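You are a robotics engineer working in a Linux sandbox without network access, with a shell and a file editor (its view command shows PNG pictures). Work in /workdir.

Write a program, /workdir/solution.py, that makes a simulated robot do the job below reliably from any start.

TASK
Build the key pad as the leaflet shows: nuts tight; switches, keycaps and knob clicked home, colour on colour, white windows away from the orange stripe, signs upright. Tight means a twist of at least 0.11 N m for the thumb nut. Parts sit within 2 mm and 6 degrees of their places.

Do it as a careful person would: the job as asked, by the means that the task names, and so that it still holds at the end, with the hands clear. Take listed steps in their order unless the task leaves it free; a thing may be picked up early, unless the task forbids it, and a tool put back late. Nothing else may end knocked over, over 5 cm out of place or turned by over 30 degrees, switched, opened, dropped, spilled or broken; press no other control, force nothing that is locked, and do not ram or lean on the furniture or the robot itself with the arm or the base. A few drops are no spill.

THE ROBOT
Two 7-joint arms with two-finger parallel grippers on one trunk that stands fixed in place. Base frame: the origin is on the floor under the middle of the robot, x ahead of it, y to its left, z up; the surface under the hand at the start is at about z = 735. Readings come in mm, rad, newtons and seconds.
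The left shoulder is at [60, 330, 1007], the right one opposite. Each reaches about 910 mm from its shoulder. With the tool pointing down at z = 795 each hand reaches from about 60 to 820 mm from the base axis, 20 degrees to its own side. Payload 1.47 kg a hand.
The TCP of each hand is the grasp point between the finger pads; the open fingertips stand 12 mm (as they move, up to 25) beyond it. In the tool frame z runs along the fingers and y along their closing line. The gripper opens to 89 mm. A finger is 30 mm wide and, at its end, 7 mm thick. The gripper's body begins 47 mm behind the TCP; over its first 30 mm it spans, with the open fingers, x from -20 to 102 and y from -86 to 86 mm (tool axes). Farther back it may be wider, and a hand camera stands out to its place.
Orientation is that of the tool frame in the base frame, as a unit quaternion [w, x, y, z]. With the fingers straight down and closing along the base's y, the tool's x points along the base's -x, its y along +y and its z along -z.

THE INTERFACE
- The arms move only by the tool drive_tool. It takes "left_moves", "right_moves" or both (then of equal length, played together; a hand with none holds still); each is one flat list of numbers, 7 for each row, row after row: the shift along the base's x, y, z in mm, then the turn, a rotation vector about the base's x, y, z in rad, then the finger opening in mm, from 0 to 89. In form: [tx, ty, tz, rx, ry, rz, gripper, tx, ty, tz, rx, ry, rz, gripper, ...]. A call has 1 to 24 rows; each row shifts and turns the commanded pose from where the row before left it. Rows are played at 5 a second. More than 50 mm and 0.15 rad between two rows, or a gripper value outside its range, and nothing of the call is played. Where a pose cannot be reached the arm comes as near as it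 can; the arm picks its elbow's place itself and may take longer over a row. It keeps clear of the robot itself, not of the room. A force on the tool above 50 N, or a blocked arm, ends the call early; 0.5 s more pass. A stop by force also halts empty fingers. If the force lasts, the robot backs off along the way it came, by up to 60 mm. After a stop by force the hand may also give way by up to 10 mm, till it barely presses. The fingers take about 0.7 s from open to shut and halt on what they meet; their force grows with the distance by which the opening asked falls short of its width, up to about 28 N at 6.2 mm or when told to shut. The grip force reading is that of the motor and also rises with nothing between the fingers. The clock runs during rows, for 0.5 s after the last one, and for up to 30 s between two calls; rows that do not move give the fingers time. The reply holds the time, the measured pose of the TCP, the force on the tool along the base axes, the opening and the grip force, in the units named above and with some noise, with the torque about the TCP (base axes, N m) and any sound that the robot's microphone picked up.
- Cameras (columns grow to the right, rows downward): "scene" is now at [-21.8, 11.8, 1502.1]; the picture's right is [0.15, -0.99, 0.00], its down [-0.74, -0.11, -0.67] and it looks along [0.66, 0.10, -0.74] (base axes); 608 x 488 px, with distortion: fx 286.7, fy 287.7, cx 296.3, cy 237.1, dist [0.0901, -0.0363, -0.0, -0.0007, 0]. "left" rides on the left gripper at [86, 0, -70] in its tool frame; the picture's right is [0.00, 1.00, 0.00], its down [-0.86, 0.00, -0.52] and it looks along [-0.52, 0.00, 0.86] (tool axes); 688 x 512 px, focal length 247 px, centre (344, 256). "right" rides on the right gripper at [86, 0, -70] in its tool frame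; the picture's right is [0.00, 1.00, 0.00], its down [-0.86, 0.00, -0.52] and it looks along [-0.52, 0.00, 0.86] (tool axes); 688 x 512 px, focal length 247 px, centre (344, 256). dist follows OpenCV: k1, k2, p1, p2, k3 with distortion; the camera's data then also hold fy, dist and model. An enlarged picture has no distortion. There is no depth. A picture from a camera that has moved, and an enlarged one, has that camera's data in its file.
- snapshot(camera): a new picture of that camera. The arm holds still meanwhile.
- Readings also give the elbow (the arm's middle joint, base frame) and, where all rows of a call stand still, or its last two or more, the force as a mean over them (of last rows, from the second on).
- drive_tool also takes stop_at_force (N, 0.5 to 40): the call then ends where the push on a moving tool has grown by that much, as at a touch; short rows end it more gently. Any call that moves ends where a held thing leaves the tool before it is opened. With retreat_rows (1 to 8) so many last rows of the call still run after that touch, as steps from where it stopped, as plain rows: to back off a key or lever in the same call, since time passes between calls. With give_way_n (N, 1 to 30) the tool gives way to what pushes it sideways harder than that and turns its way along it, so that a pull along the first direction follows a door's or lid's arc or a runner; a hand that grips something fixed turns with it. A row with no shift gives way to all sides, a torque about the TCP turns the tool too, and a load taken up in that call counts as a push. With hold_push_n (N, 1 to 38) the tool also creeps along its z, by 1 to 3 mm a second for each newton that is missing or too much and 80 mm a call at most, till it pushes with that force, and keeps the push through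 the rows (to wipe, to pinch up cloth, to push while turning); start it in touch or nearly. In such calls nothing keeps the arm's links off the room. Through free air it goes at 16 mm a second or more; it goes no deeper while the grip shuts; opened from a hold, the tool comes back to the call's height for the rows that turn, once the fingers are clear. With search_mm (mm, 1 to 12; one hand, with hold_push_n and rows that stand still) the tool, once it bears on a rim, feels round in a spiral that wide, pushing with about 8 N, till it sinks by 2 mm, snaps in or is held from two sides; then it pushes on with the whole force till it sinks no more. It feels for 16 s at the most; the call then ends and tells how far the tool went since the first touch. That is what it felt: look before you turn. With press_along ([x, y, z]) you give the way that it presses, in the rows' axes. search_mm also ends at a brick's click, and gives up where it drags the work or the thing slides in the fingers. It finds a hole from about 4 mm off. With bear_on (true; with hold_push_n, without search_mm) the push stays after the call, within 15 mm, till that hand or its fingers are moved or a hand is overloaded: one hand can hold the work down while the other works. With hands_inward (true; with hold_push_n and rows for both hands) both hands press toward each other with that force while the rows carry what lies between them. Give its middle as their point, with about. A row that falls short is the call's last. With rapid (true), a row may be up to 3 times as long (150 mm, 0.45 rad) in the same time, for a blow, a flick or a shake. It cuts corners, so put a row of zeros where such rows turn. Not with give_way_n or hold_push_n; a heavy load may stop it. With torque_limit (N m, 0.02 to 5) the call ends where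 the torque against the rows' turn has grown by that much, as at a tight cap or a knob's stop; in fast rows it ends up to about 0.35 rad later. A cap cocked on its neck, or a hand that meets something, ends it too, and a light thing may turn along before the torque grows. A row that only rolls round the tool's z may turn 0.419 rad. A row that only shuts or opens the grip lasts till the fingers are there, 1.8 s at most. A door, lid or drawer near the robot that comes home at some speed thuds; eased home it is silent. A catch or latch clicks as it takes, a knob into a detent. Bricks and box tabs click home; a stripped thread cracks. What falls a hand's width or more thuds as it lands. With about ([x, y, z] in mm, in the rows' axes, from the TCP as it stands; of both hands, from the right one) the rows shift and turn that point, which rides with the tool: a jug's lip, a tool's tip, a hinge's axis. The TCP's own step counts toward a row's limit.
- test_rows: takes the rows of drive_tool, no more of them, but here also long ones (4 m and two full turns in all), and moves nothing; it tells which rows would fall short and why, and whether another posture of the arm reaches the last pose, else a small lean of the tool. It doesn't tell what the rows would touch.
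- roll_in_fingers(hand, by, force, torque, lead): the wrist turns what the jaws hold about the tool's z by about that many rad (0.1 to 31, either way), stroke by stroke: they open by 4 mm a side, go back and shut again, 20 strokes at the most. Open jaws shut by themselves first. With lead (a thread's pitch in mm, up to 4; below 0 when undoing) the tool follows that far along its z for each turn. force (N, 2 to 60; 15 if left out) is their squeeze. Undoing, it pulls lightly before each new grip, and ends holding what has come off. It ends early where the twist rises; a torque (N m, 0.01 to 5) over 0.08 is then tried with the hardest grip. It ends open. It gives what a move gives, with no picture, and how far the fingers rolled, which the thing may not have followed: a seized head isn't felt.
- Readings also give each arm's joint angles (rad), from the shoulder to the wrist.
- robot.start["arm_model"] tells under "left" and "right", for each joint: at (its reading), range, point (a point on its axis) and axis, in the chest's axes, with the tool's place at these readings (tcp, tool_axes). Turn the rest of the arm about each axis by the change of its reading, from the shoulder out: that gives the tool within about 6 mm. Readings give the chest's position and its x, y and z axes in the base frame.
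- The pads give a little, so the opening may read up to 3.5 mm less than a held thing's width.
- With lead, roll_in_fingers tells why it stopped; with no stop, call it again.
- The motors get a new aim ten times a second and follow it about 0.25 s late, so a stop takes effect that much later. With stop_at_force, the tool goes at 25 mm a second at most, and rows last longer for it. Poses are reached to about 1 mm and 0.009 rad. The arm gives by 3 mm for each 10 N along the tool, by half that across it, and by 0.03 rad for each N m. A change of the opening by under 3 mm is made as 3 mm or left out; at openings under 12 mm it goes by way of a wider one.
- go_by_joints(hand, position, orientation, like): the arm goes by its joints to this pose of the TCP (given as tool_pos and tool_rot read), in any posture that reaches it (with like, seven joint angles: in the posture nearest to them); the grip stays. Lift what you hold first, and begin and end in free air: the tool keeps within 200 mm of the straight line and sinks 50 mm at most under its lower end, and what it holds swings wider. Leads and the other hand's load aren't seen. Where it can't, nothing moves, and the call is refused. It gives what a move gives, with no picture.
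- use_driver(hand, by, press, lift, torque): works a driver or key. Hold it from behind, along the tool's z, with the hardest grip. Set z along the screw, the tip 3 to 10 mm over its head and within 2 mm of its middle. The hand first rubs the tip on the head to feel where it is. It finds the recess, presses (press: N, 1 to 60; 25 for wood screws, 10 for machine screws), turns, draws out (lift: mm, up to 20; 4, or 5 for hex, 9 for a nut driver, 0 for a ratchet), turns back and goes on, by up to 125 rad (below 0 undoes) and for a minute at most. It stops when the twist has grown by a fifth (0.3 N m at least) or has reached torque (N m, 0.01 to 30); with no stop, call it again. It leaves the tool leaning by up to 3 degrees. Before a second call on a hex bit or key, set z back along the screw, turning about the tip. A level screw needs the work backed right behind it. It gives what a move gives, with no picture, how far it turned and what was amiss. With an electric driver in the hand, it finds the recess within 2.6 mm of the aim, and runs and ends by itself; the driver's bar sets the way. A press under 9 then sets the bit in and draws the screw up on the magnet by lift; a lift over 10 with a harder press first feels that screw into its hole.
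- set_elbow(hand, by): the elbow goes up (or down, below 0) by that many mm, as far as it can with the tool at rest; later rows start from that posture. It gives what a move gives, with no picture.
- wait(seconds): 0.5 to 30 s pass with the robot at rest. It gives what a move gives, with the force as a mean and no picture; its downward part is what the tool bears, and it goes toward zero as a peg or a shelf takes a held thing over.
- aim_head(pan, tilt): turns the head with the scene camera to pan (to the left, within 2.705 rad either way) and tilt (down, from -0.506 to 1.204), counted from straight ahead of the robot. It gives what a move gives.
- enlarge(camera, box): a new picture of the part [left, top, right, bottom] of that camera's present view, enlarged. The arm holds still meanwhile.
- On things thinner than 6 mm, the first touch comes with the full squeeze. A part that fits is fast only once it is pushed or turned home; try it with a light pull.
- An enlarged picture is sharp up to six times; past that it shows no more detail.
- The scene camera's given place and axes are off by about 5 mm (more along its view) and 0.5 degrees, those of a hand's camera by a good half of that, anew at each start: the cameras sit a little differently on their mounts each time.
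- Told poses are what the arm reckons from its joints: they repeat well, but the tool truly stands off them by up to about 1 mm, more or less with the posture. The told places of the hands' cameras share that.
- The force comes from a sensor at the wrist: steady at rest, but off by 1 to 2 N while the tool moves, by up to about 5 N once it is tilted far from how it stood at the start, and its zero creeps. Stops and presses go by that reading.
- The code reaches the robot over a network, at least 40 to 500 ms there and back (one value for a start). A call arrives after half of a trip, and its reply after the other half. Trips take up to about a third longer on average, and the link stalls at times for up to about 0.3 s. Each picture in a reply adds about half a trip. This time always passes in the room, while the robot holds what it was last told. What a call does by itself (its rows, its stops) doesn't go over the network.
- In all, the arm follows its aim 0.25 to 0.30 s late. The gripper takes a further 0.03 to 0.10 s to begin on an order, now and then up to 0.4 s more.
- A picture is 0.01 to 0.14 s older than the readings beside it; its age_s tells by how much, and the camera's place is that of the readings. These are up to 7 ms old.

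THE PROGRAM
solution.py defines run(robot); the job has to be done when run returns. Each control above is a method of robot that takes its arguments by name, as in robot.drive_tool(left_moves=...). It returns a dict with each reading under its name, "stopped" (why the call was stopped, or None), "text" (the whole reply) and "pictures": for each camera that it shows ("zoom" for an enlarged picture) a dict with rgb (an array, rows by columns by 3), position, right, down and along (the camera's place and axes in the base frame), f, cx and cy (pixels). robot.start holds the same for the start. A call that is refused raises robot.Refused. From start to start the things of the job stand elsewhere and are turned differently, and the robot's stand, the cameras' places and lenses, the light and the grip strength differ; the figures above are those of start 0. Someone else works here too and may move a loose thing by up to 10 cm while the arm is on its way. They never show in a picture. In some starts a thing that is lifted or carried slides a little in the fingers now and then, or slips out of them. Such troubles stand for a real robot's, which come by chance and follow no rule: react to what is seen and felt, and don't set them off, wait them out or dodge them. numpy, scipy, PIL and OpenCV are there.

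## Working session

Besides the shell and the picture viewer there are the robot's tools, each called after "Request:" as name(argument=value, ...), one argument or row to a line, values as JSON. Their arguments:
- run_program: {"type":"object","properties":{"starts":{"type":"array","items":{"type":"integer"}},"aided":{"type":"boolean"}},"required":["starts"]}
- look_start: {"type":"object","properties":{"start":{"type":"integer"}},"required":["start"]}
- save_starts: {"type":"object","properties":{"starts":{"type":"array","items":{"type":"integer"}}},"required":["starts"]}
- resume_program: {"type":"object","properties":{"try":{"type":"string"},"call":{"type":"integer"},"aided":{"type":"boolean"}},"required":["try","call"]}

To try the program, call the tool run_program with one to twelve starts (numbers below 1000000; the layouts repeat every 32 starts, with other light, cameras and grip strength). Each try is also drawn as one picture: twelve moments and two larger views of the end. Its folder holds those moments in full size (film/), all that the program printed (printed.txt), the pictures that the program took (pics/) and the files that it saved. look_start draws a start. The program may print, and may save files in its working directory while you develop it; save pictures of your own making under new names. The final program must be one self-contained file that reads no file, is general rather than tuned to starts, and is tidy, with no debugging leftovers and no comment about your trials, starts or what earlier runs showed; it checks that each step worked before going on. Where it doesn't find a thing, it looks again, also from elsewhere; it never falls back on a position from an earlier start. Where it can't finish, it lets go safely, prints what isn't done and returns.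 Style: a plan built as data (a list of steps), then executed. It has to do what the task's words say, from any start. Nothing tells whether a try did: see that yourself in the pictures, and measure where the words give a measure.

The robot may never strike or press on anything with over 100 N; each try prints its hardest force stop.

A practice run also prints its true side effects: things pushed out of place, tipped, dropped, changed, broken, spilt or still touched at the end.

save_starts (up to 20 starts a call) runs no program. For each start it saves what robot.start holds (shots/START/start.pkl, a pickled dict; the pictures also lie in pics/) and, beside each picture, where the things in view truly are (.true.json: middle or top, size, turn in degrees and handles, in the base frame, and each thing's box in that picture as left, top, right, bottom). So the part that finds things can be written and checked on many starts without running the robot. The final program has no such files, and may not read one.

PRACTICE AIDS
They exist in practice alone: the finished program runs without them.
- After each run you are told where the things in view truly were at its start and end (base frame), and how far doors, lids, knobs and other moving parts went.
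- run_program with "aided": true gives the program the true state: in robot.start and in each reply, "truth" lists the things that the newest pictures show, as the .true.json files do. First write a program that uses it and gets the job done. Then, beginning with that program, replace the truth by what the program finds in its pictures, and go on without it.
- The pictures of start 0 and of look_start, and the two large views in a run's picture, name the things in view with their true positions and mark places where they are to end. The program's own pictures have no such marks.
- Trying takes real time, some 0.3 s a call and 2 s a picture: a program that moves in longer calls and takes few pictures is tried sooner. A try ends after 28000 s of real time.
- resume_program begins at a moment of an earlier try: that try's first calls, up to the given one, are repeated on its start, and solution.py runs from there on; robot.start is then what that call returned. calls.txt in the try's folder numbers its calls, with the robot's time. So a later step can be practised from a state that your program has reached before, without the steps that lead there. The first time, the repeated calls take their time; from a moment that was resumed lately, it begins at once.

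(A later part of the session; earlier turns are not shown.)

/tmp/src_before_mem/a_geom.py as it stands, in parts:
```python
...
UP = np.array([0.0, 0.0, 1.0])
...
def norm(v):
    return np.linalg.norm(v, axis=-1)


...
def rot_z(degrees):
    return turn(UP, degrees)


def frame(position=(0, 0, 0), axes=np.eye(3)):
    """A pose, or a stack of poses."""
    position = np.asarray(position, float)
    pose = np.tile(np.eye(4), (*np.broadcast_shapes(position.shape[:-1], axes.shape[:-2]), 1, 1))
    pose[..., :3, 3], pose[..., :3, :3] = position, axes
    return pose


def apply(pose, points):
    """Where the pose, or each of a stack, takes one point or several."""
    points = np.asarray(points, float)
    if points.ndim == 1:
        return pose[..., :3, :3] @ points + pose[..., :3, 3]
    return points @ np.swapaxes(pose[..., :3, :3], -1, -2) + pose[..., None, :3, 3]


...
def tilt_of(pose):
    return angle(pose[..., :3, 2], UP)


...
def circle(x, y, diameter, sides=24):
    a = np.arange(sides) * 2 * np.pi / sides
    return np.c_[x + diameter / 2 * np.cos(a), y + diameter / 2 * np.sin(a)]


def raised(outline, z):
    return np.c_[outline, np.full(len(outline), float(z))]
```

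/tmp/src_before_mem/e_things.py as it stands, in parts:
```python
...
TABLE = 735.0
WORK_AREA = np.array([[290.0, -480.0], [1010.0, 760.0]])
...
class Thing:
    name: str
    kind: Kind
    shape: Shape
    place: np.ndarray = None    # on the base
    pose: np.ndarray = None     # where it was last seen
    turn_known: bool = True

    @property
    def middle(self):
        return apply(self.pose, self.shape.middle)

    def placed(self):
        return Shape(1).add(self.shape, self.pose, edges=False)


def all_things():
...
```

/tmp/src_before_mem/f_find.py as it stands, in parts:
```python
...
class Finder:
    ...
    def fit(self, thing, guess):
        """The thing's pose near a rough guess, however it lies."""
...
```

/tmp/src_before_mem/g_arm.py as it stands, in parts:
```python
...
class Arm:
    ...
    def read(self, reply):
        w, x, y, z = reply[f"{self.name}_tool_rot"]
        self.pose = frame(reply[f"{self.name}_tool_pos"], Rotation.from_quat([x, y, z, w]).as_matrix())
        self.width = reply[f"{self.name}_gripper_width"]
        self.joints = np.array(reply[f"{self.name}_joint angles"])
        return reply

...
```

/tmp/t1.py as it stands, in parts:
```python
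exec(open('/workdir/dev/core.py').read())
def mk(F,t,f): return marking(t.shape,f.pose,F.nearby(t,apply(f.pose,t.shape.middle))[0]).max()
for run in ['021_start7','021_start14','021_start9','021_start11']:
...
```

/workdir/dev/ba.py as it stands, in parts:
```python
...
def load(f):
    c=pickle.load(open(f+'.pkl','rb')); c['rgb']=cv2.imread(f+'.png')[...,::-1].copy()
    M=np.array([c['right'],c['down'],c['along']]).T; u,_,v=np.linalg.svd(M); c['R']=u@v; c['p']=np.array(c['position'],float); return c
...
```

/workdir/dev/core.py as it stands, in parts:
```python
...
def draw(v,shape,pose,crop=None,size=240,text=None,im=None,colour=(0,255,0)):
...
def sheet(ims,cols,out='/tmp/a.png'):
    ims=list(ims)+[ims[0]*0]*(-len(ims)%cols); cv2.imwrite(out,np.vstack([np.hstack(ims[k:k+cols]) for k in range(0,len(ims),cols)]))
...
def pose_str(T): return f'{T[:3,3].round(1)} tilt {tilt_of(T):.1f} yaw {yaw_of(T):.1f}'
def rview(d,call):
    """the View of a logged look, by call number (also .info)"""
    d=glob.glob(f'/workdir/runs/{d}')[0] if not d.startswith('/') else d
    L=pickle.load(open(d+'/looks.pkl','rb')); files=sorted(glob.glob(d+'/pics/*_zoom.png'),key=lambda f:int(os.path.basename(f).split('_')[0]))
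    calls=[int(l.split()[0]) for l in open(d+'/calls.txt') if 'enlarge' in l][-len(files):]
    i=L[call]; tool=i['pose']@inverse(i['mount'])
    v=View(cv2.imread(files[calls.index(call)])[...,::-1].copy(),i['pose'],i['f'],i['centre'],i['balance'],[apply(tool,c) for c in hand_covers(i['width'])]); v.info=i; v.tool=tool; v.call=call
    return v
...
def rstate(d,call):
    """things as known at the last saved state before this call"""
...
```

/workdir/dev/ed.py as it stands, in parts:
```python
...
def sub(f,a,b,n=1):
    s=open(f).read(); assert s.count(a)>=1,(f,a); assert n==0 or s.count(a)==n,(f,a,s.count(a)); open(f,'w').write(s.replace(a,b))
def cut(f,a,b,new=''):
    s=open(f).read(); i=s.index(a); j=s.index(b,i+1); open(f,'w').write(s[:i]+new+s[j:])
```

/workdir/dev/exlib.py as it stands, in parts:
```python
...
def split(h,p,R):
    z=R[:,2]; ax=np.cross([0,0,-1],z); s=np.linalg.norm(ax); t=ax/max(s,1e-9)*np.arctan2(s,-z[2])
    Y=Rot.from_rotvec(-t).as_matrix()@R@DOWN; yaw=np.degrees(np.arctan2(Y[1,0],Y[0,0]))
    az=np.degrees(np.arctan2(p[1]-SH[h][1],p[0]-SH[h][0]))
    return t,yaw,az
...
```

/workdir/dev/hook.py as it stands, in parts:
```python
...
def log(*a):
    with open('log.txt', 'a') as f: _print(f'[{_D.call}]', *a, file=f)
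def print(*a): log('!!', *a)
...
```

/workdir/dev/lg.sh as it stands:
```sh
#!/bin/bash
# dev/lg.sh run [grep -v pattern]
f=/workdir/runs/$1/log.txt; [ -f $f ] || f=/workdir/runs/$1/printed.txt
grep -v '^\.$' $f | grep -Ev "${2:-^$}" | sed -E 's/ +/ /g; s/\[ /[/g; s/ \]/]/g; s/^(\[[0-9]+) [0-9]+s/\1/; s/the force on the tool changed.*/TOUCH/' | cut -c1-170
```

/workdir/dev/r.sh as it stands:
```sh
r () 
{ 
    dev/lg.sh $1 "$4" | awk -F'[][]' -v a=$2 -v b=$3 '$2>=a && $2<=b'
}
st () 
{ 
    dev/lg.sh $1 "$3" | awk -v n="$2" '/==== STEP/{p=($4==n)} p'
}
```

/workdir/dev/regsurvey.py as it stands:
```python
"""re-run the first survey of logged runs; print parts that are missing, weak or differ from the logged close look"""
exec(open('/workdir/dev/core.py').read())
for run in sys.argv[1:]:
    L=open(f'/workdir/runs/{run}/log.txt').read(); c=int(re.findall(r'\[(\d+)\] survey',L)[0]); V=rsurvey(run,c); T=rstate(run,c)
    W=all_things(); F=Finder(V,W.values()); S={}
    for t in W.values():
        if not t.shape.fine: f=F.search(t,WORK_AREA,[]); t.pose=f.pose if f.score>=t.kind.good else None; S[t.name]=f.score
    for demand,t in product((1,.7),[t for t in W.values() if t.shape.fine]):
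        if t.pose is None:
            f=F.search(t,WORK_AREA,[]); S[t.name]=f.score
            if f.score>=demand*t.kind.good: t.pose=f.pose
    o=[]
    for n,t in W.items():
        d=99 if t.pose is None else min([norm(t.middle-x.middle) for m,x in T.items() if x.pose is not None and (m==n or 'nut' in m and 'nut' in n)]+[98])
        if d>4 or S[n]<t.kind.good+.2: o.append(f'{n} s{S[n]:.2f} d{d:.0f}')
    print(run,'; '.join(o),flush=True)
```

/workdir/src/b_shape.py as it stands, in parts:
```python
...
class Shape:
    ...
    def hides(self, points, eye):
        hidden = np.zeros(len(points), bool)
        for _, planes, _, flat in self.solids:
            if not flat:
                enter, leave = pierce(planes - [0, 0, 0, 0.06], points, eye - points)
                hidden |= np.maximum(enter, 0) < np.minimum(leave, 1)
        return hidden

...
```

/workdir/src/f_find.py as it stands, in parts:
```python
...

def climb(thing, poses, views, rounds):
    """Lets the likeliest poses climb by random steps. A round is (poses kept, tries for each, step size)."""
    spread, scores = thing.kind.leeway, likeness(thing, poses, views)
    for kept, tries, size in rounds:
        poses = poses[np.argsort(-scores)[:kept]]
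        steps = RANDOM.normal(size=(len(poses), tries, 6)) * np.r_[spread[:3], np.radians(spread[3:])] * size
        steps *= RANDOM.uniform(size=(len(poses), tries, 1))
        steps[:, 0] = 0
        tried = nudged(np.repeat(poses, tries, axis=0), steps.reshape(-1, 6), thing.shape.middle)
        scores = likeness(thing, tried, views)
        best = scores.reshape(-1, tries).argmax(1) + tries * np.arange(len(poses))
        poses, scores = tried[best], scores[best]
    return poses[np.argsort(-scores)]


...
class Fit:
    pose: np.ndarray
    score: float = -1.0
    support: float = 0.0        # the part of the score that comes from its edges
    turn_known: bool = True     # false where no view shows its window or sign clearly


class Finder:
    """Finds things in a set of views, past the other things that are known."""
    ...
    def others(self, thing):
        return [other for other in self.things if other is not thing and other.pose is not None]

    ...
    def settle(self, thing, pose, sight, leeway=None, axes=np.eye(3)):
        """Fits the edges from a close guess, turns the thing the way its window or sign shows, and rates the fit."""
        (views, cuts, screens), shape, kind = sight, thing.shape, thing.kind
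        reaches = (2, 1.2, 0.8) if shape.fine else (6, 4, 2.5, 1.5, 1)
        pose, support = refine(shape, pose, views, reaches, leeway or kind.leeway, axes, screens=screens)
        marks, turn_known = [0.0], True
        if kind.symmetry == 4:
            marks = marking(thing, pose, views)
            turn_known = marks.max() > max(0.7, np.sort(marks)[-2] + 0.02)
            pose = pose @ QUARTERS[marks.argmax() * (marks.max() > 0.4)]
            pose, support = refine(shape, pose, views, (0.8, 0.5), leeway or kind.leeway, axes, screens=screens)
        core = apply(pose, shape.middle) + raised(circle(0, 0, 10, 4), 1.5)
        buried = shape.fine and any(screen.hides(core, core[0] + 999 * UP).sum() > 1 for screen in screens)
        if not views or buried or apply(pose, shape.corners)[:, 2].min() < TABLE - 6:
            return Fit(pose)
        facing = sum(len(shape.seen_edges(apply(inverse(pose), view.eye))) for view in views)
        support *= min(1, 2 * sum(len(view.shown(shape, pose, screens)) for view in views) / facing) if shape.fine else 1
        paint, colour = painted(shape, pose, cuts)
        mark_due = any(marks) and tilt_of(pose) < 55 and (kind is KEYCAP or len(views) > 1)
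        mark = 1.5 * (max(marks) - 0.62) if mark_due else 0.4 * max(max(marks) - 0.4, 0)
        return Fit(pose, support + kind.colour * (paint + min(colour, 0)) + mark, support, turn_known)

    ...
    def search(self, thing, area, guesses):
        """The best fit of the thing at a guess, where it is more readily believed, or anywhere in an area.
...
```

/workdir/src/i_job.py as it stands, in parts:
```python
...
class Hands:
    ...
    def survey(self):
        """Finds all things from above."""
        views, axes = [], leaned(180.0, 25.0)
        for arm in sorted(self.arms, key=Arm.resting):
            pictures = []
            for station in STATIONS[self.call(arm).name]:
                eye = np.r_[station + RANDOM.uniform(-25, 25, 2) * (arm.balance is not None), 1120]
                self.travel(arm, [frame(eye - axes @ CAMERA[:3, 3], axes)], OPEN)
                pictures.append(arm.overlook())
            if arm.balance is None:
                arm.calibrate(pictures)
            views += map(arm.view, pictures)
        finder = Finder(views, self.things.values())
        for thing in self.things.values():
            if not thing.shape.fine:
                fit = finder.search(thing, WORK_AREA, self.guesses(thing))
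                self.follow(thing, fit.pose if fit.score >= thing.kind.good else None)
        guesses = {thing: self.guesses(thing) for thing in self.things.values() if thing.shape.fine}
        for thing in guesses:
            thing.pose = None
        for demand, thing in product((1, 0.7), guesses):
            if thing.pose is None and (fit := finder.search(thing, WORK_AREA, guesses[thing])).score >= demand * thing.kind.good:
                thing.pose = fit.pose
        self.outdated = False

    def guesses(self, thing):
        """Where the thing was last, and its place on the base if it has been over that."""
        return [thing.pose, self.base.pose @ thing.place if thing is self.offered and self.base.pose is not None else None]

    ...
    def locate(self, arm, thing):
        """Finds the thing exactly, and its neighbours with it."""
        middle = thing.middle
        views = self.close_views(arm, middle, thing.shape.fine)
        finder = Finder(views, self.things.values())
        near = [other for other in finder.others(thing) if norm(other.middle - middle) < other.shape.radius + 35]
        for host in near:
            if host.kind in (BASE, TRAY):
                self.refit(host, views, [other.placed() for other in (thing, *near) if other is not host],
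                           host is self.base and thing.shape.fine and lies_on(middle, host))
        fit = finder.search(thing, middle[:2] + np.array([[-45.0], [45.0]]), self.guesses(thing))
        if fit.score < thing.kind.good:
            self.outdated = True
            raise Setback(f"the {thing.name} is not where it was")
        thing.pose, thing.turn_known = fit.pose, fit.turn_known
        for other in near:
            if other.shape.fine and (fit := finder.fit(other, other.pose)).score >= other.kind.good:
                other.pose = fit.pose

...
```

View /tmp/a.png

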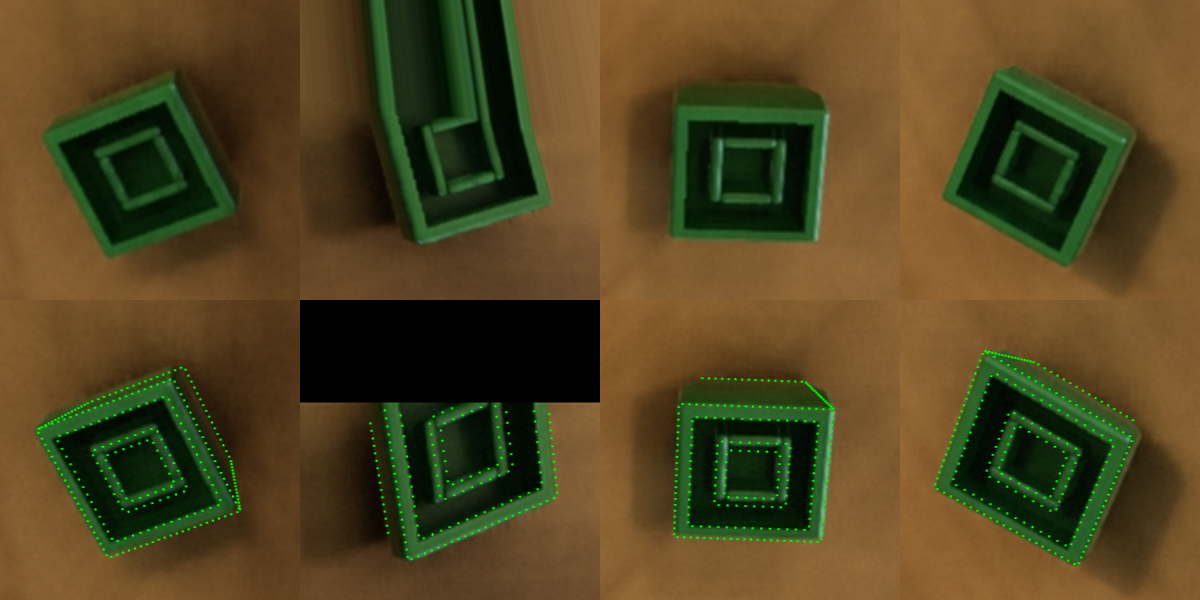

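```bash
cd /workdir; export OMP_NUM_THREADS=1; sed -i 's/marking(t.shape,/marking(t,/' /tmp/t1.py; python /tmp/t1.py | grep -v survey | head -6;  grep -hE 'locate (left nut|right nut|knob)' runs/0{18,19,21,22}_*/log.txt | grep -oE '(nut|knob) . s\S+ known \[.*\] t[0-9]+ y' | awk '{t=substr($(NF-1),2); print $1, int(t/15)*15}' | sort | uniq -c; (python dev/regsurvey.py 019_start{0,1,2,3,4,6} 022_start{1,5,8,10} > /tmp/o1 2>&1 & python dev/regsurvey.py 021_start{7,9,11,14,15,35} 022_start{12,13,34,38} > /tmp/o2 2>&1; wait); cat /tmp/o1 /tmp/o2
```

```text
021_start7 gr 1.90 m0.90 t0 | ye -0.23 m0.15 t5 | or -0.09 m0.25 t4 | pi -0.17 m0.17 t3 | pu -0.30 m0.08 t4
021_start14 gr 1.79 m0.88 t2 | ye -0.72 m-0.16 t6 | or 0.40 m0.45 t9 | pi -0.39 m0.06 t8 | pu -0.09 m0.22 t7
021_start9 gr 1.78 m0.89 t2 | ye -0.38 m0.06 t4 | or 0.15 m0.25 t3 | pi -0.21 m0.13 t2 | pu -0.36 m0.06 t4
021_start11 gr 1.89 m0.90 t2 | ye -0.37 m-0.01 t4 | or 0.13 m0.29 t1 | pi -0.16 m0.21 t2 | pu -0.37 m0.10 t1
021_start8 ye 1.55 m0.87 t5 | or 0.77 m0.10 t79 | re -0.06 m0.28 t7 | pi -0.02 m0.26 t8 | pu -0.23 m0.09 t9 | bl -0.42 m0.04 t11
021_start13 ye 1.50 m0.86 t3 | or -0.40 m0.17 t3 | re -0.27 m0.30 t6 | pi -0.22 m0.23 t9 | pu -0.45 m0.07 t12 | bl -0.49 m0.10 t7
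     58 knob 0
      1 knob 135
      2 knob 45
      1 knob 60
      4 knob 75
      1 knob 90
    159 nut 0
      1 nut 135
      1 nut 75
      1 nut 90
Still running in the background as job /tmp/bash_jobs.1000/b8b6d2540331 (pid 4414).
```

```bash
cd /workdir; grep -E 'locate (left nut|right nut|knob) .*\] t([2-9][0-9]|1[0-9][0-9]) y' runs/0{18,19,21,22}_*/log.txt | cut -c1-190
```

```text
runs/018_start10/log.txt:[221] locate right nut r s0.63 known [418.6 -60.2 770.2] t86 y114 moved [ 1.6  7.9 -4. ]  | err [-1.7  0.  -0.4] true t90 y-128.0
runs/018_start10/log.txt:[266] locate right nut r s0.90 known [422.5 -64.9 776.4] t144 y42 moved [ 0.6  3.7 -0.1]  | err [-0.  -0.4 -0.4] true t144 y-143.0
runs/018_start10/log.txt:[286] locate right nut r s0.96 known [ 396.5 -176.1  745. ] t90 y-24 moved [-3.2 -2.1 -3.9]  | err [ 0.5 -0.1  0. ] true t90 y180.0
runs/019_start0/log.txt:[1289] locate knob r s0.55 known [ 684.7 -151.1  741.1] t88 y42 moved [44.9 11.5 -6.4]  
runs/019_start0/log.txt:[1307] locate knob l s0.17 known [ 712.6 -162.8  752.4] t51 y-17 moved [ 26.9 -27.2  16.5]  
runs/021_start35/log.txt:[840] locate knob l s0.71 known [ 384.4 -143.3  747.8] t81 y-111 moved [-16.6   1.3   1.9]  
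runs/021_start35/log.txt:[848] locate knob l s0.56 known [ 365.3 -124.6  755.2] t104 y-12 moved [-10.7  10.    3.9]  
runs/021_start35/log.txt:[863] locate knob r s0.51 known [ 426.1 -107.5  761.8] t137 y-84 moved [46.5 17.2  2.4]  
runs/021_start8/log.txt:[1089] locate knob r s1.00 known [428.   28.  747.5] t82 y66 moved [40.4 37.6 -1.9]  
runs/021_start8/log.txt:[1097] locate knob r s0.94 known [428.2  24.  744.6] t63 y44 moved [ 1.1 -3.8 -0.1]  
runs/021_start8/log.txt:[1107] locate knob l s0.95 known [383.9   7.  744.5] t58 y-139 moved [-44.  -17.5   0.6]  
runs/021_start8/log.txt:[1251] locate knob l s-1.00 known [372.3   1.3 745.7] t76 y1 moved [ 1.5 -7.9 -1.7]  
```

```bash
cd /workdir; cat /tmp/o1 /tmp/o2; . dev/r.sh; r 021_start35 795 905 'state|refit|hover|lined'; r 019_start0 1275 1360 'state|refit|hover|lined'
```

```text
019_start0 
019_start1 orange switch s0.70 d98
019_start2 leaflet s0.73 d0; red switch s0.79 d0; purple switch s1.42 d5; knob s0.68 d2
019_start3 
019_start4 
019_start6 red switch s1.48 d7
022_start1 orange switch s0.78 d2
022_start5 leaflet s0.98 d4; keycap tray s0.72 d1; knob s0.67 d0
022_start8 
022_start10 keycap tray s0.62 d7; right nut s0.54 d0; knob s0.57 d1
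021_start7 
021_start9 
021_start11 
021_start14 
021_start15 
021_start35 knob s0.69 d98
022_start12 knob s0.67 d0
022_start13 orange switch s0.81 d0
022_start34 red switch s0.78 d0
022_start38 red switch s1.36 d5; blue switch s0.86 d0; knob s0.70 d0
[798] drive {'hold_push_n': 5, 'press_along': [0, 0, -1]} [505.3, 127.2, 776.7] F [-0.1, -1.7, 4.6] w 0.0 
[799] !! purple switch: test drag
[834] survey; missing []
[840] locate knob l s0.71 known [384.4 -143.3 747.8] t81 y-111 moved [-16.6 1.3 1.9] 
[840] nudge knob [384.4 -143.3 747.8] t81 y-111 [-0. -20. 0.]
[840] !! purple switch: there is no way for the left hand
[848] locate knob l s0.56 known [365.3 -124.6 755.2] t104 y-12 moved [-10.7 10. 3.9] 
[848] nudge knob [365.3 -124.6 755.2] t104 y-12 [-20. 0. 0.]
[852] drive {'hold_push_n': 5, 'press_along': [0, 0, -1]} [353.6, -125.0, 782.4] F [0.7, 0.0, 0.1] w 0.0 
[853] !! purple switch: the left hand had no grasp on the knob
[863] locate knob r s0.51 known [426.1 -107.5 761.8] t137 y-84 moved [46.5 17.2 2.4] 
[863] nudge knob [426.1 -107.5 761.8] t137 y-84 [20. 0. 0.]
[867] drive {'hold_push_n': 5, 'press_along': [0, 0, -1]} [440.2, -107.5, 785.8] F [-2.1, -0.4, 4.0] w 0.0 
[868] !! purple switch: the right hand had no grasp on the knob
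[903] survey; missing []
[1278] locate knob r s1.01 known [640.2 -153.8 737.5] t1 y-7 moved [-0. -0.6 1.1] 
[1279] grasp worth 99 w22+10 lean 1 rel 1 at [-0.2 0. 30.] strain 0.21 roll -14 way 1
[1281] !! knob: the knob is no longer there
[1289] locate knob r s0.55 known [684.7 -151.1 741.1] t88 y42 moved [44.9 11.5 -6.4] 
[1290] grasp worth -29 w17+6 lean 0 rel 88 at [0. 9. 24.2] strain 0.55 roll -20 way 1
[1297] !! knob: the knob did not come along
[1307] locate knob l s0.17 known [712.6 -162.8 752.4] t51 y-17 moved [26.9 -27.2 16.5] 
[1307] !! knob: the knob is not where it was
[1341] survey; missing []
[1347] locate knob r s0.92 known [559.6 -141.2 737.3] t3 y3 moved [-0.6 -0.7 0.3] 
[1348] grasp worth 99 w22+10 lean 5 rel 2 at [-0.3 0. 28.4] strain -0.44 roll 33 way 1
[1355] in hand w22.0 s0.72/0.75 known [-0.8 -0. 0.4] [0.6 -1.9 -0.7]
[1358] in hand w22.0 s0.83/0.83 known [-0.6 -0. 0.3] [1.6 -2.7 -0.5]
[1360] in hand w22.0 s0.81/0.85 known [-0.6 -0. 0.2] [1.5 -2.6 -0.3]
```

```bash
cd /workdir; for n in knob nut base board plate switch keycap; do echo -n "$n: "; grep -hE "locate ([a-z]+ )?$n " runs/022_*/log.txt | grep -oE ' s-?[0-9]\.[0-9]+' | tr -d s | sort -n | head -14 | tr -d '\n'; echo; done; grep -h 'refit .* NO' runs/022_*/log.txt | awk '{print $3,$4}' | sort | uniq -c;  grep -c 'refit .* NO' runs/022_*/log.txt; . dev/r.sh; st 022_start10 0 'state|hover|lined'; st 022_start10 2 'state|refit|hover|lined'
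```

```text
knob:  0.75 0.86 0.87 0.87 0.92 0.92 0.95 0.96 0.98 0.99 1.01 1.04 1.04 1.09
nut:  0.91 0.96 0.97 1.03 1.04 1.06 1.07 1.08 1.08 1.10 1.12 1.12 1.13 1.13
base:  1.03 1.14 1.16 1.20 1.22 1.26 1.28 1.30 1.35 1.35 1.36 1.38 1.38 1.40
board:  1.34 1.34 1.34 1.37 1.39 1.40 1.42 1.43 1.43 1.43 1.44 1.47 1.47 1.47
plate:  0.92 0.92 1.18 1.25 1.28 1.28 1.30 1.30 1.30 1.31 1.31 1.32 1.32 1.32
switch:  0.89 0.90 0.96 1.03 1.11 1.18 1.25 1.27 1.30 1.31 1.32 1.33 1.34 1.36
keycap:  0.24 0.94 1.06 1.11 1.76 1.76 1.77 1.79 1.81 1.83 1.84 1.84 1.86 1.86
      2 base e[0.0,
      1 base e[0.09,
      1 base e[0.49,
runs/022_start1/log.txt:1
runs/022_start10/log.txt:0
runs/022_start12/log.txt:0
runs/022_start13/log.txt:2
runs/022_start34/log.txt:0
runs/022_start38/log.txt:0
runs/022_start5/log.txt:1
runs/022_start8/log.txt:0
[0] ==== STEP 0 base
[35] survey; missing []
[41] refit base e[0.79, 0.79] [-0. 0.7 0.1] dyaw -0.2 z 734.6
[41] locate blue keycap r s2.09 known [682.1 -5.8 748.9] t1 y-150 moved [-0.3 0.7 0.9] | err [0.1 -0.9 0.] true t0 y-150.0
[41] nudge blue keycap [682.1 -5.8 748.9] t1 y-150
[46] pushed
[46] !! base: test push
[54] refit base e[0.79, 0.79] [-0.3 -0.4 0.1] dyaw 0.1 z 734.7
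[54] locate blue keycap r s2.01 known [675.7 -12. 749.4] t1 y-158 moved [-6.5 -6. 0.5] | err [-0.4 -0.9 0.5] true t0 y-157.0
[55] grasp worth 37 w18+10 lean 10 rel 10 at [-12.1 0. 26.4] strain 0.59 roll -5 way 1
[62] in hand w17.9 e0.76 s1.71/1.73 known [-0.9 0.2 1.7] [-0.9 2.3 -1.8]
[66] drive {'stop_at_force': 5} [448.0, -240.4, 763.6] F [0.2, -0.1, 0.1] w 17.9 TOUCH
[66] lowered on table [440. -240. 735.1] t0 y-180 [-0.8 0.4 0.3]
[78] locate base l s1.43 known [661.3 52.3 734.3] t0 y-100 moved [0.1 0.1 -0.4] | err [0.2 -0.7 -0.6] true t0 y-100.0
[79] grasp worth 99 w72+14 lean 0 rel 0 at [-0.2 -0. 20.1] strain 0.61 roll -76 way 1
[86] in hand w72.0 e0.81 s0.94/0.94 known [-0.3 -0.1 0.5] [-0.2 0.3 0.2]
[90] drive {'stop_at_force': 5} [420.2, -0.9, 753.7] F [0.0, 0.0, -9.2] w 72.0 TOUCH
[90] lowered on table [420. 0. 735.] t0 y-90 [0.1 0.3 -1.]
[100] locate base l s1.38 known [420.1 -0.9 733.7] t0 y-90 moved [-0.2 -0.7 -0.3] | err [0. 0.2 -1.2] true t0 y-90.0
[128] ==== STEP 2 plate
[136] locate plate r s1.30 known [713.6 -196.4 750.2] t0 y-100 moved [-0.4 0.6 -0.3] | err [-0.4 -0.4 -0.4] true t0 y-100.0
[137] grasp worth 95 w56+14 lean 0 rel 0 at [2. -0. 21.3] strain 0.65 roll 68 way 1
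[144] in hand w56.0 e0.89 s1.00/1.00 known [0.3 -0. 0.2] [-0.2 -0.2 0.]
[146] drive {} [521.3, -26.3, 814.7] F [0.7, -1.0, -0.5] w 45.9 the held thing left the tool; 
[146] !! plate: the right hand was stopped: stopped in row 14 (right hand): the held thing left the tool; the commanded pose is now the measured one
[154] locate plate r s0.92 known [542.5 -42.5 744.1] t12 y-95 moved [20.9 -17.2 5.2] | err [-0. -1.4 -1.5] true t17 y-96.0
[155] grasp worth 92 w56+14 lean 12 rel 2 at [-2.7 -0. 21.6] strain -0.39 roll 53 way 1
[162] in hand w56.0 e0.90 s1.00/1.00 known [0.5 -0. 0.1] [-4.1 0. -0.2]
[165] in hand w56.0 e0.90 s0.99/0.99 known [0.5 -0. 0.1] [-4.1 0. -0.2]
[167] in hand w56.0 e0.86 s0.98/0.97 known [0.8 -0. -0.1] [-4.2 0.1 -0.1]
[168] drive {'stop_at_force': 5} [422.4, 0.2, 777.8] F [0.0, -0.2, -0.4] w 56.0 TOUCH
[168] lowered on base [0.4 -0.3 -0.5]
[178] locate plate r s1.28 known [420.9 -2. 755.9] t0 y-90 moved [-0.1 0.7 0.3] OFFSET [0.3 -0.1 0.1] | err [-0.1 -1. -0.7] true t0 y-90.0
```

```bash
cd /workdir; cat > dev/reloc.py <<'EOF'
"""reloc.py run call name_with_underscore ... : redo a logged locate; picture in /tmp/a.png"""
exec(open('/workdir/dev/core.py').read())
ims=[]
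for run,c,n in zip(*[iter(sys.argv[1:])]*3):
    c=int(c); n=n.replace('_',' '); looks=pickle.load(open(f'/workdir/runs/{run}/looks.pkl','rb'))
    V=[rview(run,k) for k in [k for k in sorted(looks) if k<=c][-2:]]; T=rstate(run,c-1); t=T[n]; F=Finder(V,T.values())
    f=F.search(t,t.middle[:2]+np.array([[-45.],[45.]]),[t.pose]); m=apply(f.pose,t.shape.middle)
    print(run,c,n,f's{f.score:.2f} e{f.support:.2f}',pose_str(f.pose),[(o.name,(o.middle-m).round(0)) for o in F.others(t) if norm(o.middle-m)<20])
    ims+=[draw(v,t.shape,f.pose,t.shape.radius*2,220) for v in V]
sheet(ims,min(len(ims),6))
EOF
rm -f /tmp/a.png; OMP_NUM_THREADS=1 python dev/reloc.py 022_start1 412 orange_switch 022_start1 428 orange_switch 022_start1 446 orange_switch
```

```text
022_start1 412 orange switch s0.63 e0.25 [ 526.6 -126.9  740.9] tilt 88.9 yaw 46.6 [('orange keycap', array([-13.,   4.,  -1.]))]
022_start1 428 orange switch s0.79 e0.40 [ 513.3 -122.6  743.2] tilt 11.9 yaw -109.1 [('orange keycap', array([-1., -1., -5.]))]
022_start1 446 orange switch s0.61 e0.38 [ 517.9 -114.8  740.6] tilt 57.8 yaw -172.0 [('orange keycap', array([-5., -8., -1.]))]
```

View /tmp/a.png

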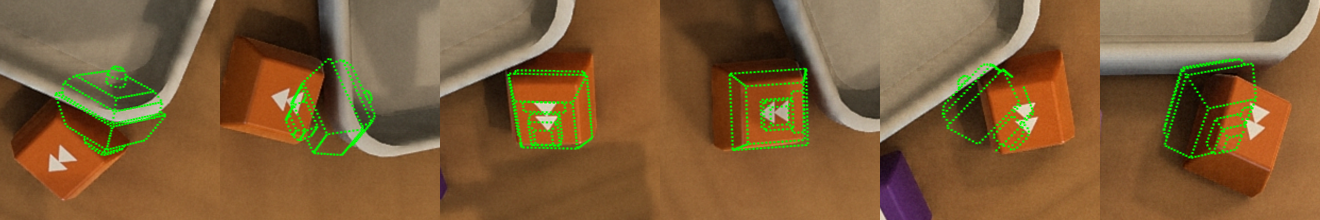

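```bash
cd /workdir; cat > /tmp/t5.py <<'EOF'
exec(open('/workdir/dev/core.py').read())
for run in sys.argv[1:]:
    L=open(f'/workdir/runs/{run}/log.txt').read(); looks=pickle.load(open(f'/workdir/runs/{run}/looks.pkl','rb'))
    for m in re.finditer(r'\[(\d+)\] locate ([a-z ]+) [lr] s(\S+) (\S+) \[(.*?)\] t(\d+) y(\S+)(.*)',L):
        c=int(m[1]); n=m[2]; T=all_things() if 0 else None
        if float(m[3])>(1.55 if 'switch' in n or 'cap' in n else 1.1): continue
        V=[rview(run,k) for k in [k for k in sorted(looks) if k<=c][-2:]]; T=rstate(run,c-1); F=Finder(V,T.values()); t=T[n]
        f=F.fit(t,frame(np.array(m[5].split(),float),rot_z(float(m[7])))); e=re.search(r'err (\[.*\]) true (t\d+)',m[8])
        print(f'{f.support:.2f}',run,c,n,f's{f.score:.2f} t{tilt_of(f.pose):.0f}',e and f"err{norm(np.array(e[1][1:-1].split(),float)):.0f} {e[2]}",flush=True)
EOF
export OMP_NUM_THREADS=1; (python /tmp/t5.py 022_start{1,5,8,10} 021_start{14,7,9} 019_start{0,2,6} > /tmp/o1 & python /tmp/t5.py 022_start{12,13,34,38} 021_start{35,11,15} 019_start{3,4} > /tmp/o2; wait) 2>&1 | tail -5; cat /tmp/o1 /tmp/o2 | wc -l; sort /tmp/o1 /tmp/o2 | head -40
```

```text
269
0.00 022_start1 428 orange switch s-1.00 t14 err617 t135
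0.00 022_start1 510 orange switch s-1.00 t12 err619 t135
0.09 019_start0 1289 knob s0.01 t7 None
0.09 021_start35 840 knob s-0.03 t2 None
0.09 021_start35 848 knob s-0.07 t7 None
0.17 019_start0 1307 knob s0.18 t73 None
0.23 022_start5 1215 purple keycap s0.28 t105 None
0.27 021_start35 863 knob s0.22 t43 None
0.41 022_start1 412 orange switch s0.63 t14 err619 t135
0.41 022_start1 494 orange switch s0.64 t16 err618 t135
0.42 022_start1 446 orange switch s0.31 t6 err617 t135
0.43 021_start35 754 purple switch s-0.48 t143 err81 t110
0.49 021_start35 671 pink switch s1.60 t0 None
0.58 019_start2 1493 purple keycap s1.58 t2 None
0.61 022_start5 916 green keycap s1.22 t109 err1 t109
0.63 019_start2 778 pink switch s1.28 t110 None
0.65 019_start0 62 base s1.09 t2 err2 t3
0.65 021_start15 642 purple switch s1.61 t53 err2 t53
0.66 019_start3 1463 yellow keycap s1.57 t5 err1 t0
0.66 019_start6 1019 green keycap s1.75 t2 err1 t0
0.67 019_start3 96 board s1.05 t4 err2 t0
0.67 021_start35 971 blue switch s1.28 t109 err1 t110
0.68 019_start3 1408 green keycap s1.81 t1 err2 t0
0.68 021_start14 1532 blue keycap s1.77 t3 err1 t0
0.68 021_start35 1187 orange keycap s1.30 t1 err1 t0
0.69 019_start0 1036 orange keycap s1.77 t2 err1 t0
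0.69 019_start2 718 pink switch s1.36 t109 None
0.69 019_start3 1251 blue switch s1.35 t111 err2 t110
0.69 019_start3 1475 yellow keycap s1.55 t1 err1 t0
0.69 019_start3 1517 orange keycap s1.40 t2 err2 t0
0.69 019_start6 1212 purple keycap s1.73 t1 None
0.69 021_start14 1241 yellow keycap s1.48 t2 err0 t0
0.69 021_start14 1397 pink keycap s1.61 t2 None
0.69 021_start14 1554 knob s0.71 t2 None
0.69 021_start9 835 green keycap s1.79 t2 err1 t0
0.69 022_start8 1066 knob s0.68 t6 None
0.70 019_start0 974 green keycap s1.77 t2 err1 t0
0.70 019_start2 1086 blue switch s1.50 t73 err0 t73
0.70 019_start3 43 base s0.89 t0 err1 t0
0.70 019_start4 1050 knob s0.71 t5 None
```

```bash
cd /workdir; cat > /tmp/e.py <<'EOF'
exec(open('/workdir/dev/ed.py').read())
f='src/i_job.py'
sub(f,'''        if fit.score < thing.kind.good:
            self.outdated = True
''','''        if fit.score < thing.kind.good or (thing.shape.fine and fit.support < 0.45):
            self.outdated, thing.missed_at = True, middle
''')
sub(f,'''        for demand, thing in product((1, 0.7), guesses):
            if thing.pose is None and (fit := finder.search(thing, WORK_AREA, guesses[thing])).score >= demand * thing.kind.good:
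                thing.pose = fit.pose
''','''        for demand, thing in product((1, 0.7), guesses):
            if thing.pose is None and (fit := finder.search(thing, WORK_AREA, guesses[thing])).score >= demand * thing.kind.good:
                thing.pose = fit.pose
        for thing in self.things.values():
            thing.missed_at = None
''')
sub('src/e_things.py','''    turn_known: bool = True

''','''    turn_known: bool = True
    missed_at: np.ndarray = None    # where a close look has just failed to find it

''')
sub('src/e_things.py','''    place: np.ndarray = None    # on the base
    pose: np.ndarray = None     # where''','''    place: np.ndarray = None        # on the base
    pose: np.ndarray = None         # where''')
f='src/f_find.py'
cut(f,'''        core = apply(pose, shape.middle)''','''            return Fit(pose)
        facing''','''        if not views or ruled_out(thing, pose, screens):
''')
sub(f,'''def climb(''','''def ruled_out(thing, pose, screens):
    """Whether the pose lies in the table or, for a small part, under something else or where it was just missed."""
    middle = apply(pose, thing.shape.middle)
    core = middle + raised(circle(0, 0, 10, 4), 1.5)
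    buried = any(screen.hides(core, middle + 999 * UP).sum() > 1 for screen in screens)
    missed = thing.missed_at is not None and norm(middle - thing.missed_at) < 12
    return apply(pose, thing.shape.corners)[:, 2].min() < TABLE - 6 or (thing.shape.fine and (buried or missed))


def climb(''')
EOF
python /tmp/e.py; OMP_NUM_THREADS=1 python dev/reloc.py 022_start1 412 orange_switch 022_start5 893 green_keycap; . dev/r.sh; st 022_start12 18 'state|refit|hover'; st 022_start13 13 'state|refit|lined'| head -14; grep -B1 -A2 'refit .* NO' runs/022_*/log.txt | cut -c1-170
```

```text
022_start1 412 orange switch s0.63 e0.25 [ 526.6 -126.9  740.9] tilt 88.9 yaw 46.6 [('orange keycap', array([-13.,   4.,  -1.]))]
022_start5 893 green keycap s1.54 e0.81 [ 477.3 -232.4  747.5] tilt 179.5 yaw 122.8 []
[1126] ==== STEP 18 blue keycap
[1132] locate blue keycap r s2.08 known [621.9 -180.9 740.6] t1 y21 moved [3.3 -1.6 0.3] | err [-0.2 0.1 1.7] true t0 y21.0
[1132] nudge blue keycap [621.9 -180.9 739.1] t1 y21
[1138] pushed
[1138] !! blue keycap: test push
[1146] locate blue keycap r s1.91 known [635.6 -185.5 740.6] t1 y4 moved [13.7 -4.5 1.5] | err [-0.5 -0.4 1.7] true t0 y4.0
[1147] grasp worth 54 w18+6 lean 9 rel 9 at [11.5 -0.6 33.9] strain 0.28 roll -11 way 1
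[1154] in hand w13.2 e0.73 s1.73/1.78 known [-0.1 -0.2 1.9] [4.5 2.7 -1.6]
[1157] lined up [-0.2 0.9 5.7] rise 0.0
[1158] drive {'stop_at_force': 5} [472.6, -239.0, 773.6] F [-1.7, -0.8, 0.4] w 7.5 TOUCH
[1158] !! blue keycap: the blue keycap has slipped out
[1169] locate blue keycap l s1.97 known [479.8 -242.9 736.5] t1 y-2 moved [-0.8 -3.9 1.3] | err [-0. -0.9 1.6] true t0 y-2.0
[1170] grasp worth 91 w18+10 lean 0 rel 1 at [6.1 0. 27.1] strain 0.95 roll 52 way 1
[1177] in hand w18.0 e0.82 s1.97/2.00 known [-1.5 0.3 2.4] [-3.3 5.3 -2.3]
[1180] in hand w18.0 e0.80 s1.85/1.87 known [-0.7 0. 1.3] [-0.5 2.3 0.3]
[1182] in hand w18.0 e0.80 s1.92/1.92 known [-0.6 -0.3 1.] [3.2 1.6 2.2]
[1184] in hand w18.0 e0.79 s1.99/1.97 known [-1.5 0.2 2.] [-1.5 1.4 -1.]
[1186] in hand w18.0 e0.76 s1.89/1.91 known [-0.7 -0.3 1.2] [3.9 2. 2.7]
[1188] in hand w18.0 e0.77 s1.90/1.94 known [0.9 0.1 -0.3] [-1.5 3.5 -0.9]
[1189] lined up [0.2 0. 7.3] rise 0.0
[1190] drive {'stop_at_force': 5} [385.6, 41.8, 796.4] F [1.6, -2.7, 0.6] w 18.0 TOUCH
[1190] lowered on base [1.4 0.1 3.]
[1202] locate blue keycap r s2.02 known [385.6 36.6 769.1] t2 y-90 moved [-0.4 0.4 -0.2] OFFSET [0.4 2.1 2.] | err [-0.3 -0.5 1.2] true t0 y-91.0
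[1206] drive {'hold_push_n': 12} [385.8, 36.2, 804.4] F [-4.4, -5.4, 12.6] w 0.0 
[1207] drive {'hold_push_n': 24} [385.8, 36.4, 803.3] F [-7.4, -9.9, 24.4] w 0.0 HEARD snap 
[1218] locate blue keycap l s2.10 known [386.4 36.5 767.7] t1 y-91 moved [0.6 -0.1 -1.4] OFFSET [0.6 0.8 0.8] | err [0.3 -0.6 0.8] true t0 y-91.0
[805] ==== STEP 13 yellow keycap
[811] locate yellow keycap r s2.24 known [547.8 -23.2 739.6] t3 y23 moved [-1.4 1. -1.5] | err [0. 0.6 0.7] true t0 y23.0
[812] grasp worth 63 w18+10 lean 11 rel 9 at [-0.2 0.7 33.3] strain -0.04 roll -8 way 1
[814] hover e0.69 shift [-0.2 0.1 0.4]
[818] !! yellow keycap: the fingers did not close on the yellow keycap
[827] locate yellow keycap r s2.18 known [547.2 -22.6 739.3] t1 y24 moved [-0.7 0.7 0.1] | err [-0.7 0.3 0.4] true t0 y23.0
[828] grasp worth 16 w18+10 lean 0 rel 1 at [-0.1 0. 34.6] strain 0.00 roll -98 way 1
[830] hover e0.71 shift [0.6 0.5 0.3]
[835] in hand w13.7 e0.55 s1.12/1.13 known [-0.7 -0. 1.9] [-0.1 1.9 0.4]
[839] drive {'stop_at_force': 5} [461.2, -239.4, 769.8] F [0.1, 0.9, 0.5] w 13.7 TOUCH
[839] lowered on table [460. -239.9 735.2] t1 y-0 [1.3 0.5 0.4]
[849] locate yellow keycap r s2.04 known [461.9 -239.6 734.6] t0 y-2 moved [0.6 -0. -0.9] | err [-0.2 0.4 -0.3] true t0 y0.0
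[850] grasp worth 98 w18+10 lean 0 rel 0 at [6. -0. 27.] strain 0.07 roll -14 way 1
[852] hover e0.64 shift [-1. -0.3 0.3]
runs/022_start1/log.txt-[986] -- state (cpu 478 real 4731) [ 0.4 -0.8 -0.5  2.6 -0.4  1.3 -0.4] [ 0.9 -0.1 -0.1  2.7 -0.2  0.2  1.5]
runs/022_start1/log.txt:[992]     refit base e[0.0, 0.0] NO dyaw 0.0 z 734.1
runs/022_start1/log.txt-[992] locate yellow keycap r s2.15 known [528.6  13.3 738.1] t1 y92 moved [-1.1  0.3  1.5]  | err [-1.3  0.2 -0.8] true t0 y93.0
runs/022_start1/log.txt-[993]   grasp worth 62 w18+10 lean 9 rel 8 at [-8.9 -0.7 33.6] strain 0.42 roll -123 way 1
--
runs/022_start13/log.txt-[805] -- state (cpu 286 real 4117) [ 0.1 -0.7 -0.3  2.6 -0.2  1.3 -0.6] [ 0.3 -0.1  0.6  2.7  0.1  0.2  1.4]
runs/022_start13/log.txt:[811]     refit base e[0.0, 0.0] NO dyaw 0.0 z 734.6
runs/022_start13/log.txt-[811] locate yellow keycap r s2.24 known [547.8 -23.2 739.6] t3 y23 moved [-1.4  1.  -1.5]  | err [0.  0.6 0.7] true t0 y23.0
runs/022_start13/log.txt-[812]   grasp worth 63 w18+10 lean 11 rel 9 at [-0.2  0.7 33.3] strain -0.04 roll -8 way 1
--
runs/022_start13/log.txt-[821] -- state (cpu 291 real 4168) [ 0.1 -0.7 -0.3  2.6 -0.2  1.3 -0.6] [-0.2  0.7  0.8  1.8 -0.4  0.8  0.3]
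runs/022_start13/log.txt:[827]     refit base e[0.09, 0.15] NO dyaw 0.0 z 734.6
runs/022_start13/log.txt-[827] locate yellow keycap r s2.18 known [547.2 -22.6 739.3] t1 y24 moved [-0.7  0.7  0.1]  | err [-0.7  0.3  0.4] true t0 y23.0
runs/022_start13/log.txt-[828]   grasp worth 16 w18+10 lean 0 rel 1 at [-0.1  0.  34.6] strain 0.00 roll -98 way 1
--
runs/022_start5/log.txt-[86] -- state (cpu 80 real 559) [ 1.1  0.3 -0.4  2.2  0.2  0.7  2.2] [ 0.1 -0.7 -0.3  2.6 -0.2  1.3 -0.6]
runs/022_start5/log.txt:[92]     refit base e[0.49, 0.49] NO dyaw 0.0 z 734.5
runs/022_start5/log.txt-[92] locate board l s1.34 known [420.8  -0.7 753.3] t0 y-90 moved [0.1 0.4 0.6] OFFSET [ 0.5 -1.1  0.2] | err [-0.3 -0.7 -1.9] true t0 y-90.0
runs/022_start5/log.txt-[92] ==== STEP 2 plate
```

```bash
cd /workdir; cat dev/lows.py; python dev/lows.py 022 2>&1 | cut -c1-220 | head -20; cat > /tmp/t6.py <<'EOF'
import re,glob,collections
C=collections.defaultdict(list)
for f in glob.glob('/workdir/runs/022*/log.txt'):
    n=0
    for l in open(f):
        if '==== STEP' in l: k=l.split()[-1]
        if 'grasp worth' in l: n=0
        if 'lined up' in l: n+=1
        if 'lowered on base' in l: C[k].append(n)
        if 'lowered on switch' in l: C['foam'].append(n)
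for k,v in C.items(): print(k,dict(collections.Counter(v)))
EOF
python /tmp/t6.py; grep -A5 'nudge' runs/022_*/log.txt | grep -E 'locate|no push|TOUCH|changed' | sed -E 's/ +/ /g' | cut -c10-130
```

```text
import sys,re,glob,collections
H=collections.defaultdict(list); O=collections.defaultdict(list); P=collections.defaultdict(list)
for d in sorted(sum((glob.glob(f'/workdir/runs/{a}*/log.txt') for a in sys.argv[1:]),[])):
    t=open(d).read(); parts=re.split(r'\[(\d+)\] ==== STEP \d+ (.*)\n',t)
    for name,b in zip(parts[2::3],parts[3::3]):
        k=name.split()[-1]
        H[k]+=[float(a.split()[2]) for a in re.findall(r'lowered on base \[(.*?)\]',b)]
        o=[[float(x) for x in a.split()] for a in re.findall(r'OFFSET \[(.*?)\]',b)]
        if o and 'FAILED' not in b: O[k].append(o[-1]); P[k]+=o[-2:-1]
import numpy as np
np.set_printoptions(precision=1,suppress=True)
for k in H:
    if H[k]: print(k,len(H[k]),'lowered',np.percentile(H[k],[0,10,50,90,100]),'final above',np.percentile(np.array(O[k])[:,1],[0,10,50,90,100]),'aside max',np.max(O[k],0)[[0,2]],'before',np.percentile(np.array(P[k])[:,1],[0,10,50,90,100]) if P[k] else '')
board 8 lowered [-1.2 -0.9 -0.7  0.1  0.2] final above [-1.4 -1.2 -0.5  0.   0.1] aside max [0.9 0.7] before 
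plate 9 lowered [-1.1 -1.   0.   2.9  7.7] final above [-1.4 -1.2 -0.6 -0.2 -0.1] aside max [1.6 1.3] before [5.8 5.8 5.8 5.8 5.8]
nut 16 lowered [3.7 4.  4.8 5.2 6. ] final above [-0.3  0.2  0.5  0.8  0.9] aside max [1.1 0.8] before [4.4 4.8 5.1 5.7 6. ]
switch 56 lowered [0.8 1.2 2.5 4.  5.1] final above [-0.3  0.   0.6  1.1  1.5] aside max [1.  2.3] before [1.1 1.4 1.8 2.3 3. ]
keycap 56 lowered [-0.4  0.1  1.   2.5  3. ] final above [-0.3  0.1  0.5  0.9  1.4] aside max [1.  4.4] before [1.  1.1 1.8 2.3 3.5]
knob 8 lowered [-0.5 -0.1  0.3  8.1  8.4] final above [-0.8 -0.5 -0.2  0.2  0.3] aside max [0.8 0.9] before [1.  1.1 1.1 1.2 1.3]
board {2: 1, 1: 5, 9: 2}
plate {1: 7, 5: 1, 2: 1}
nut {1: 15, 2: 1}
switch {1: 56}
foam {1: 18, 2: 1}
keycap {1: 49, 2: 5, 3: 2}
knob {1: 7, 3: 1}
start1/log.txt-[799] locate purple switch l s1.30 TURN? [750.3 450.7 742.1] t109 y48 moved [ 6.1 11.4 -0.4] | err [-0.5 -
start1/log.txt-[1262] locate blue keycap l s1.81 known [592.1 50.4 738.9] t2 y-88 moved [-3.2 8.9 0.4] | err [ 0.2 -1.7 -
start10/log.txt-[54] locate blue keycap r s2.01 known [675.7 -12. 749.4] t1 y-158 moved [-6.5 -6. 0.5] | err [-0.4 -0.9 0
start12/log.txt-[1146] locate blue keycap r s1.91 known [ 635.6 -185.5 740.6] t1 y4 moved [13.7 -4.5 1.5] | err [-0.5 -0.
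start13/log.txt-[1082] locate blue keycap r s2.00 known [623.4 -50.3 739.1] t1 y-107 moved [13.6 -6.3 -0.1] | err [-0.5 0
start34/log.txt-[1271] locate blue keycap r s1.89 known [661.6 -5.5 740. ] t1 y37 moved [ 13.9 -12.1 1.4] | err [-0.3 -0.
start38/log.txt-[1150] locate blue keycap r s1.90 known [652.8 -31.1 739.3] t3 y-94 moved [ 0.4 -13.6 -0. ] | err [-0.5 -
start5/log.txt-[1312] locate blue keycap l s2.14 known [624.8 -2.1 738.7] t2 y-28 moved [ 0.1 -0.1 -0.1] | err [-1. 0.8 -
start8/log.txt-[1020] locate blue keycap r s1.90 known [585.9 -23.8 739.7] t2 y-105 moved [-16.6 3. 0.4] | err [-0.3 -0.8
```

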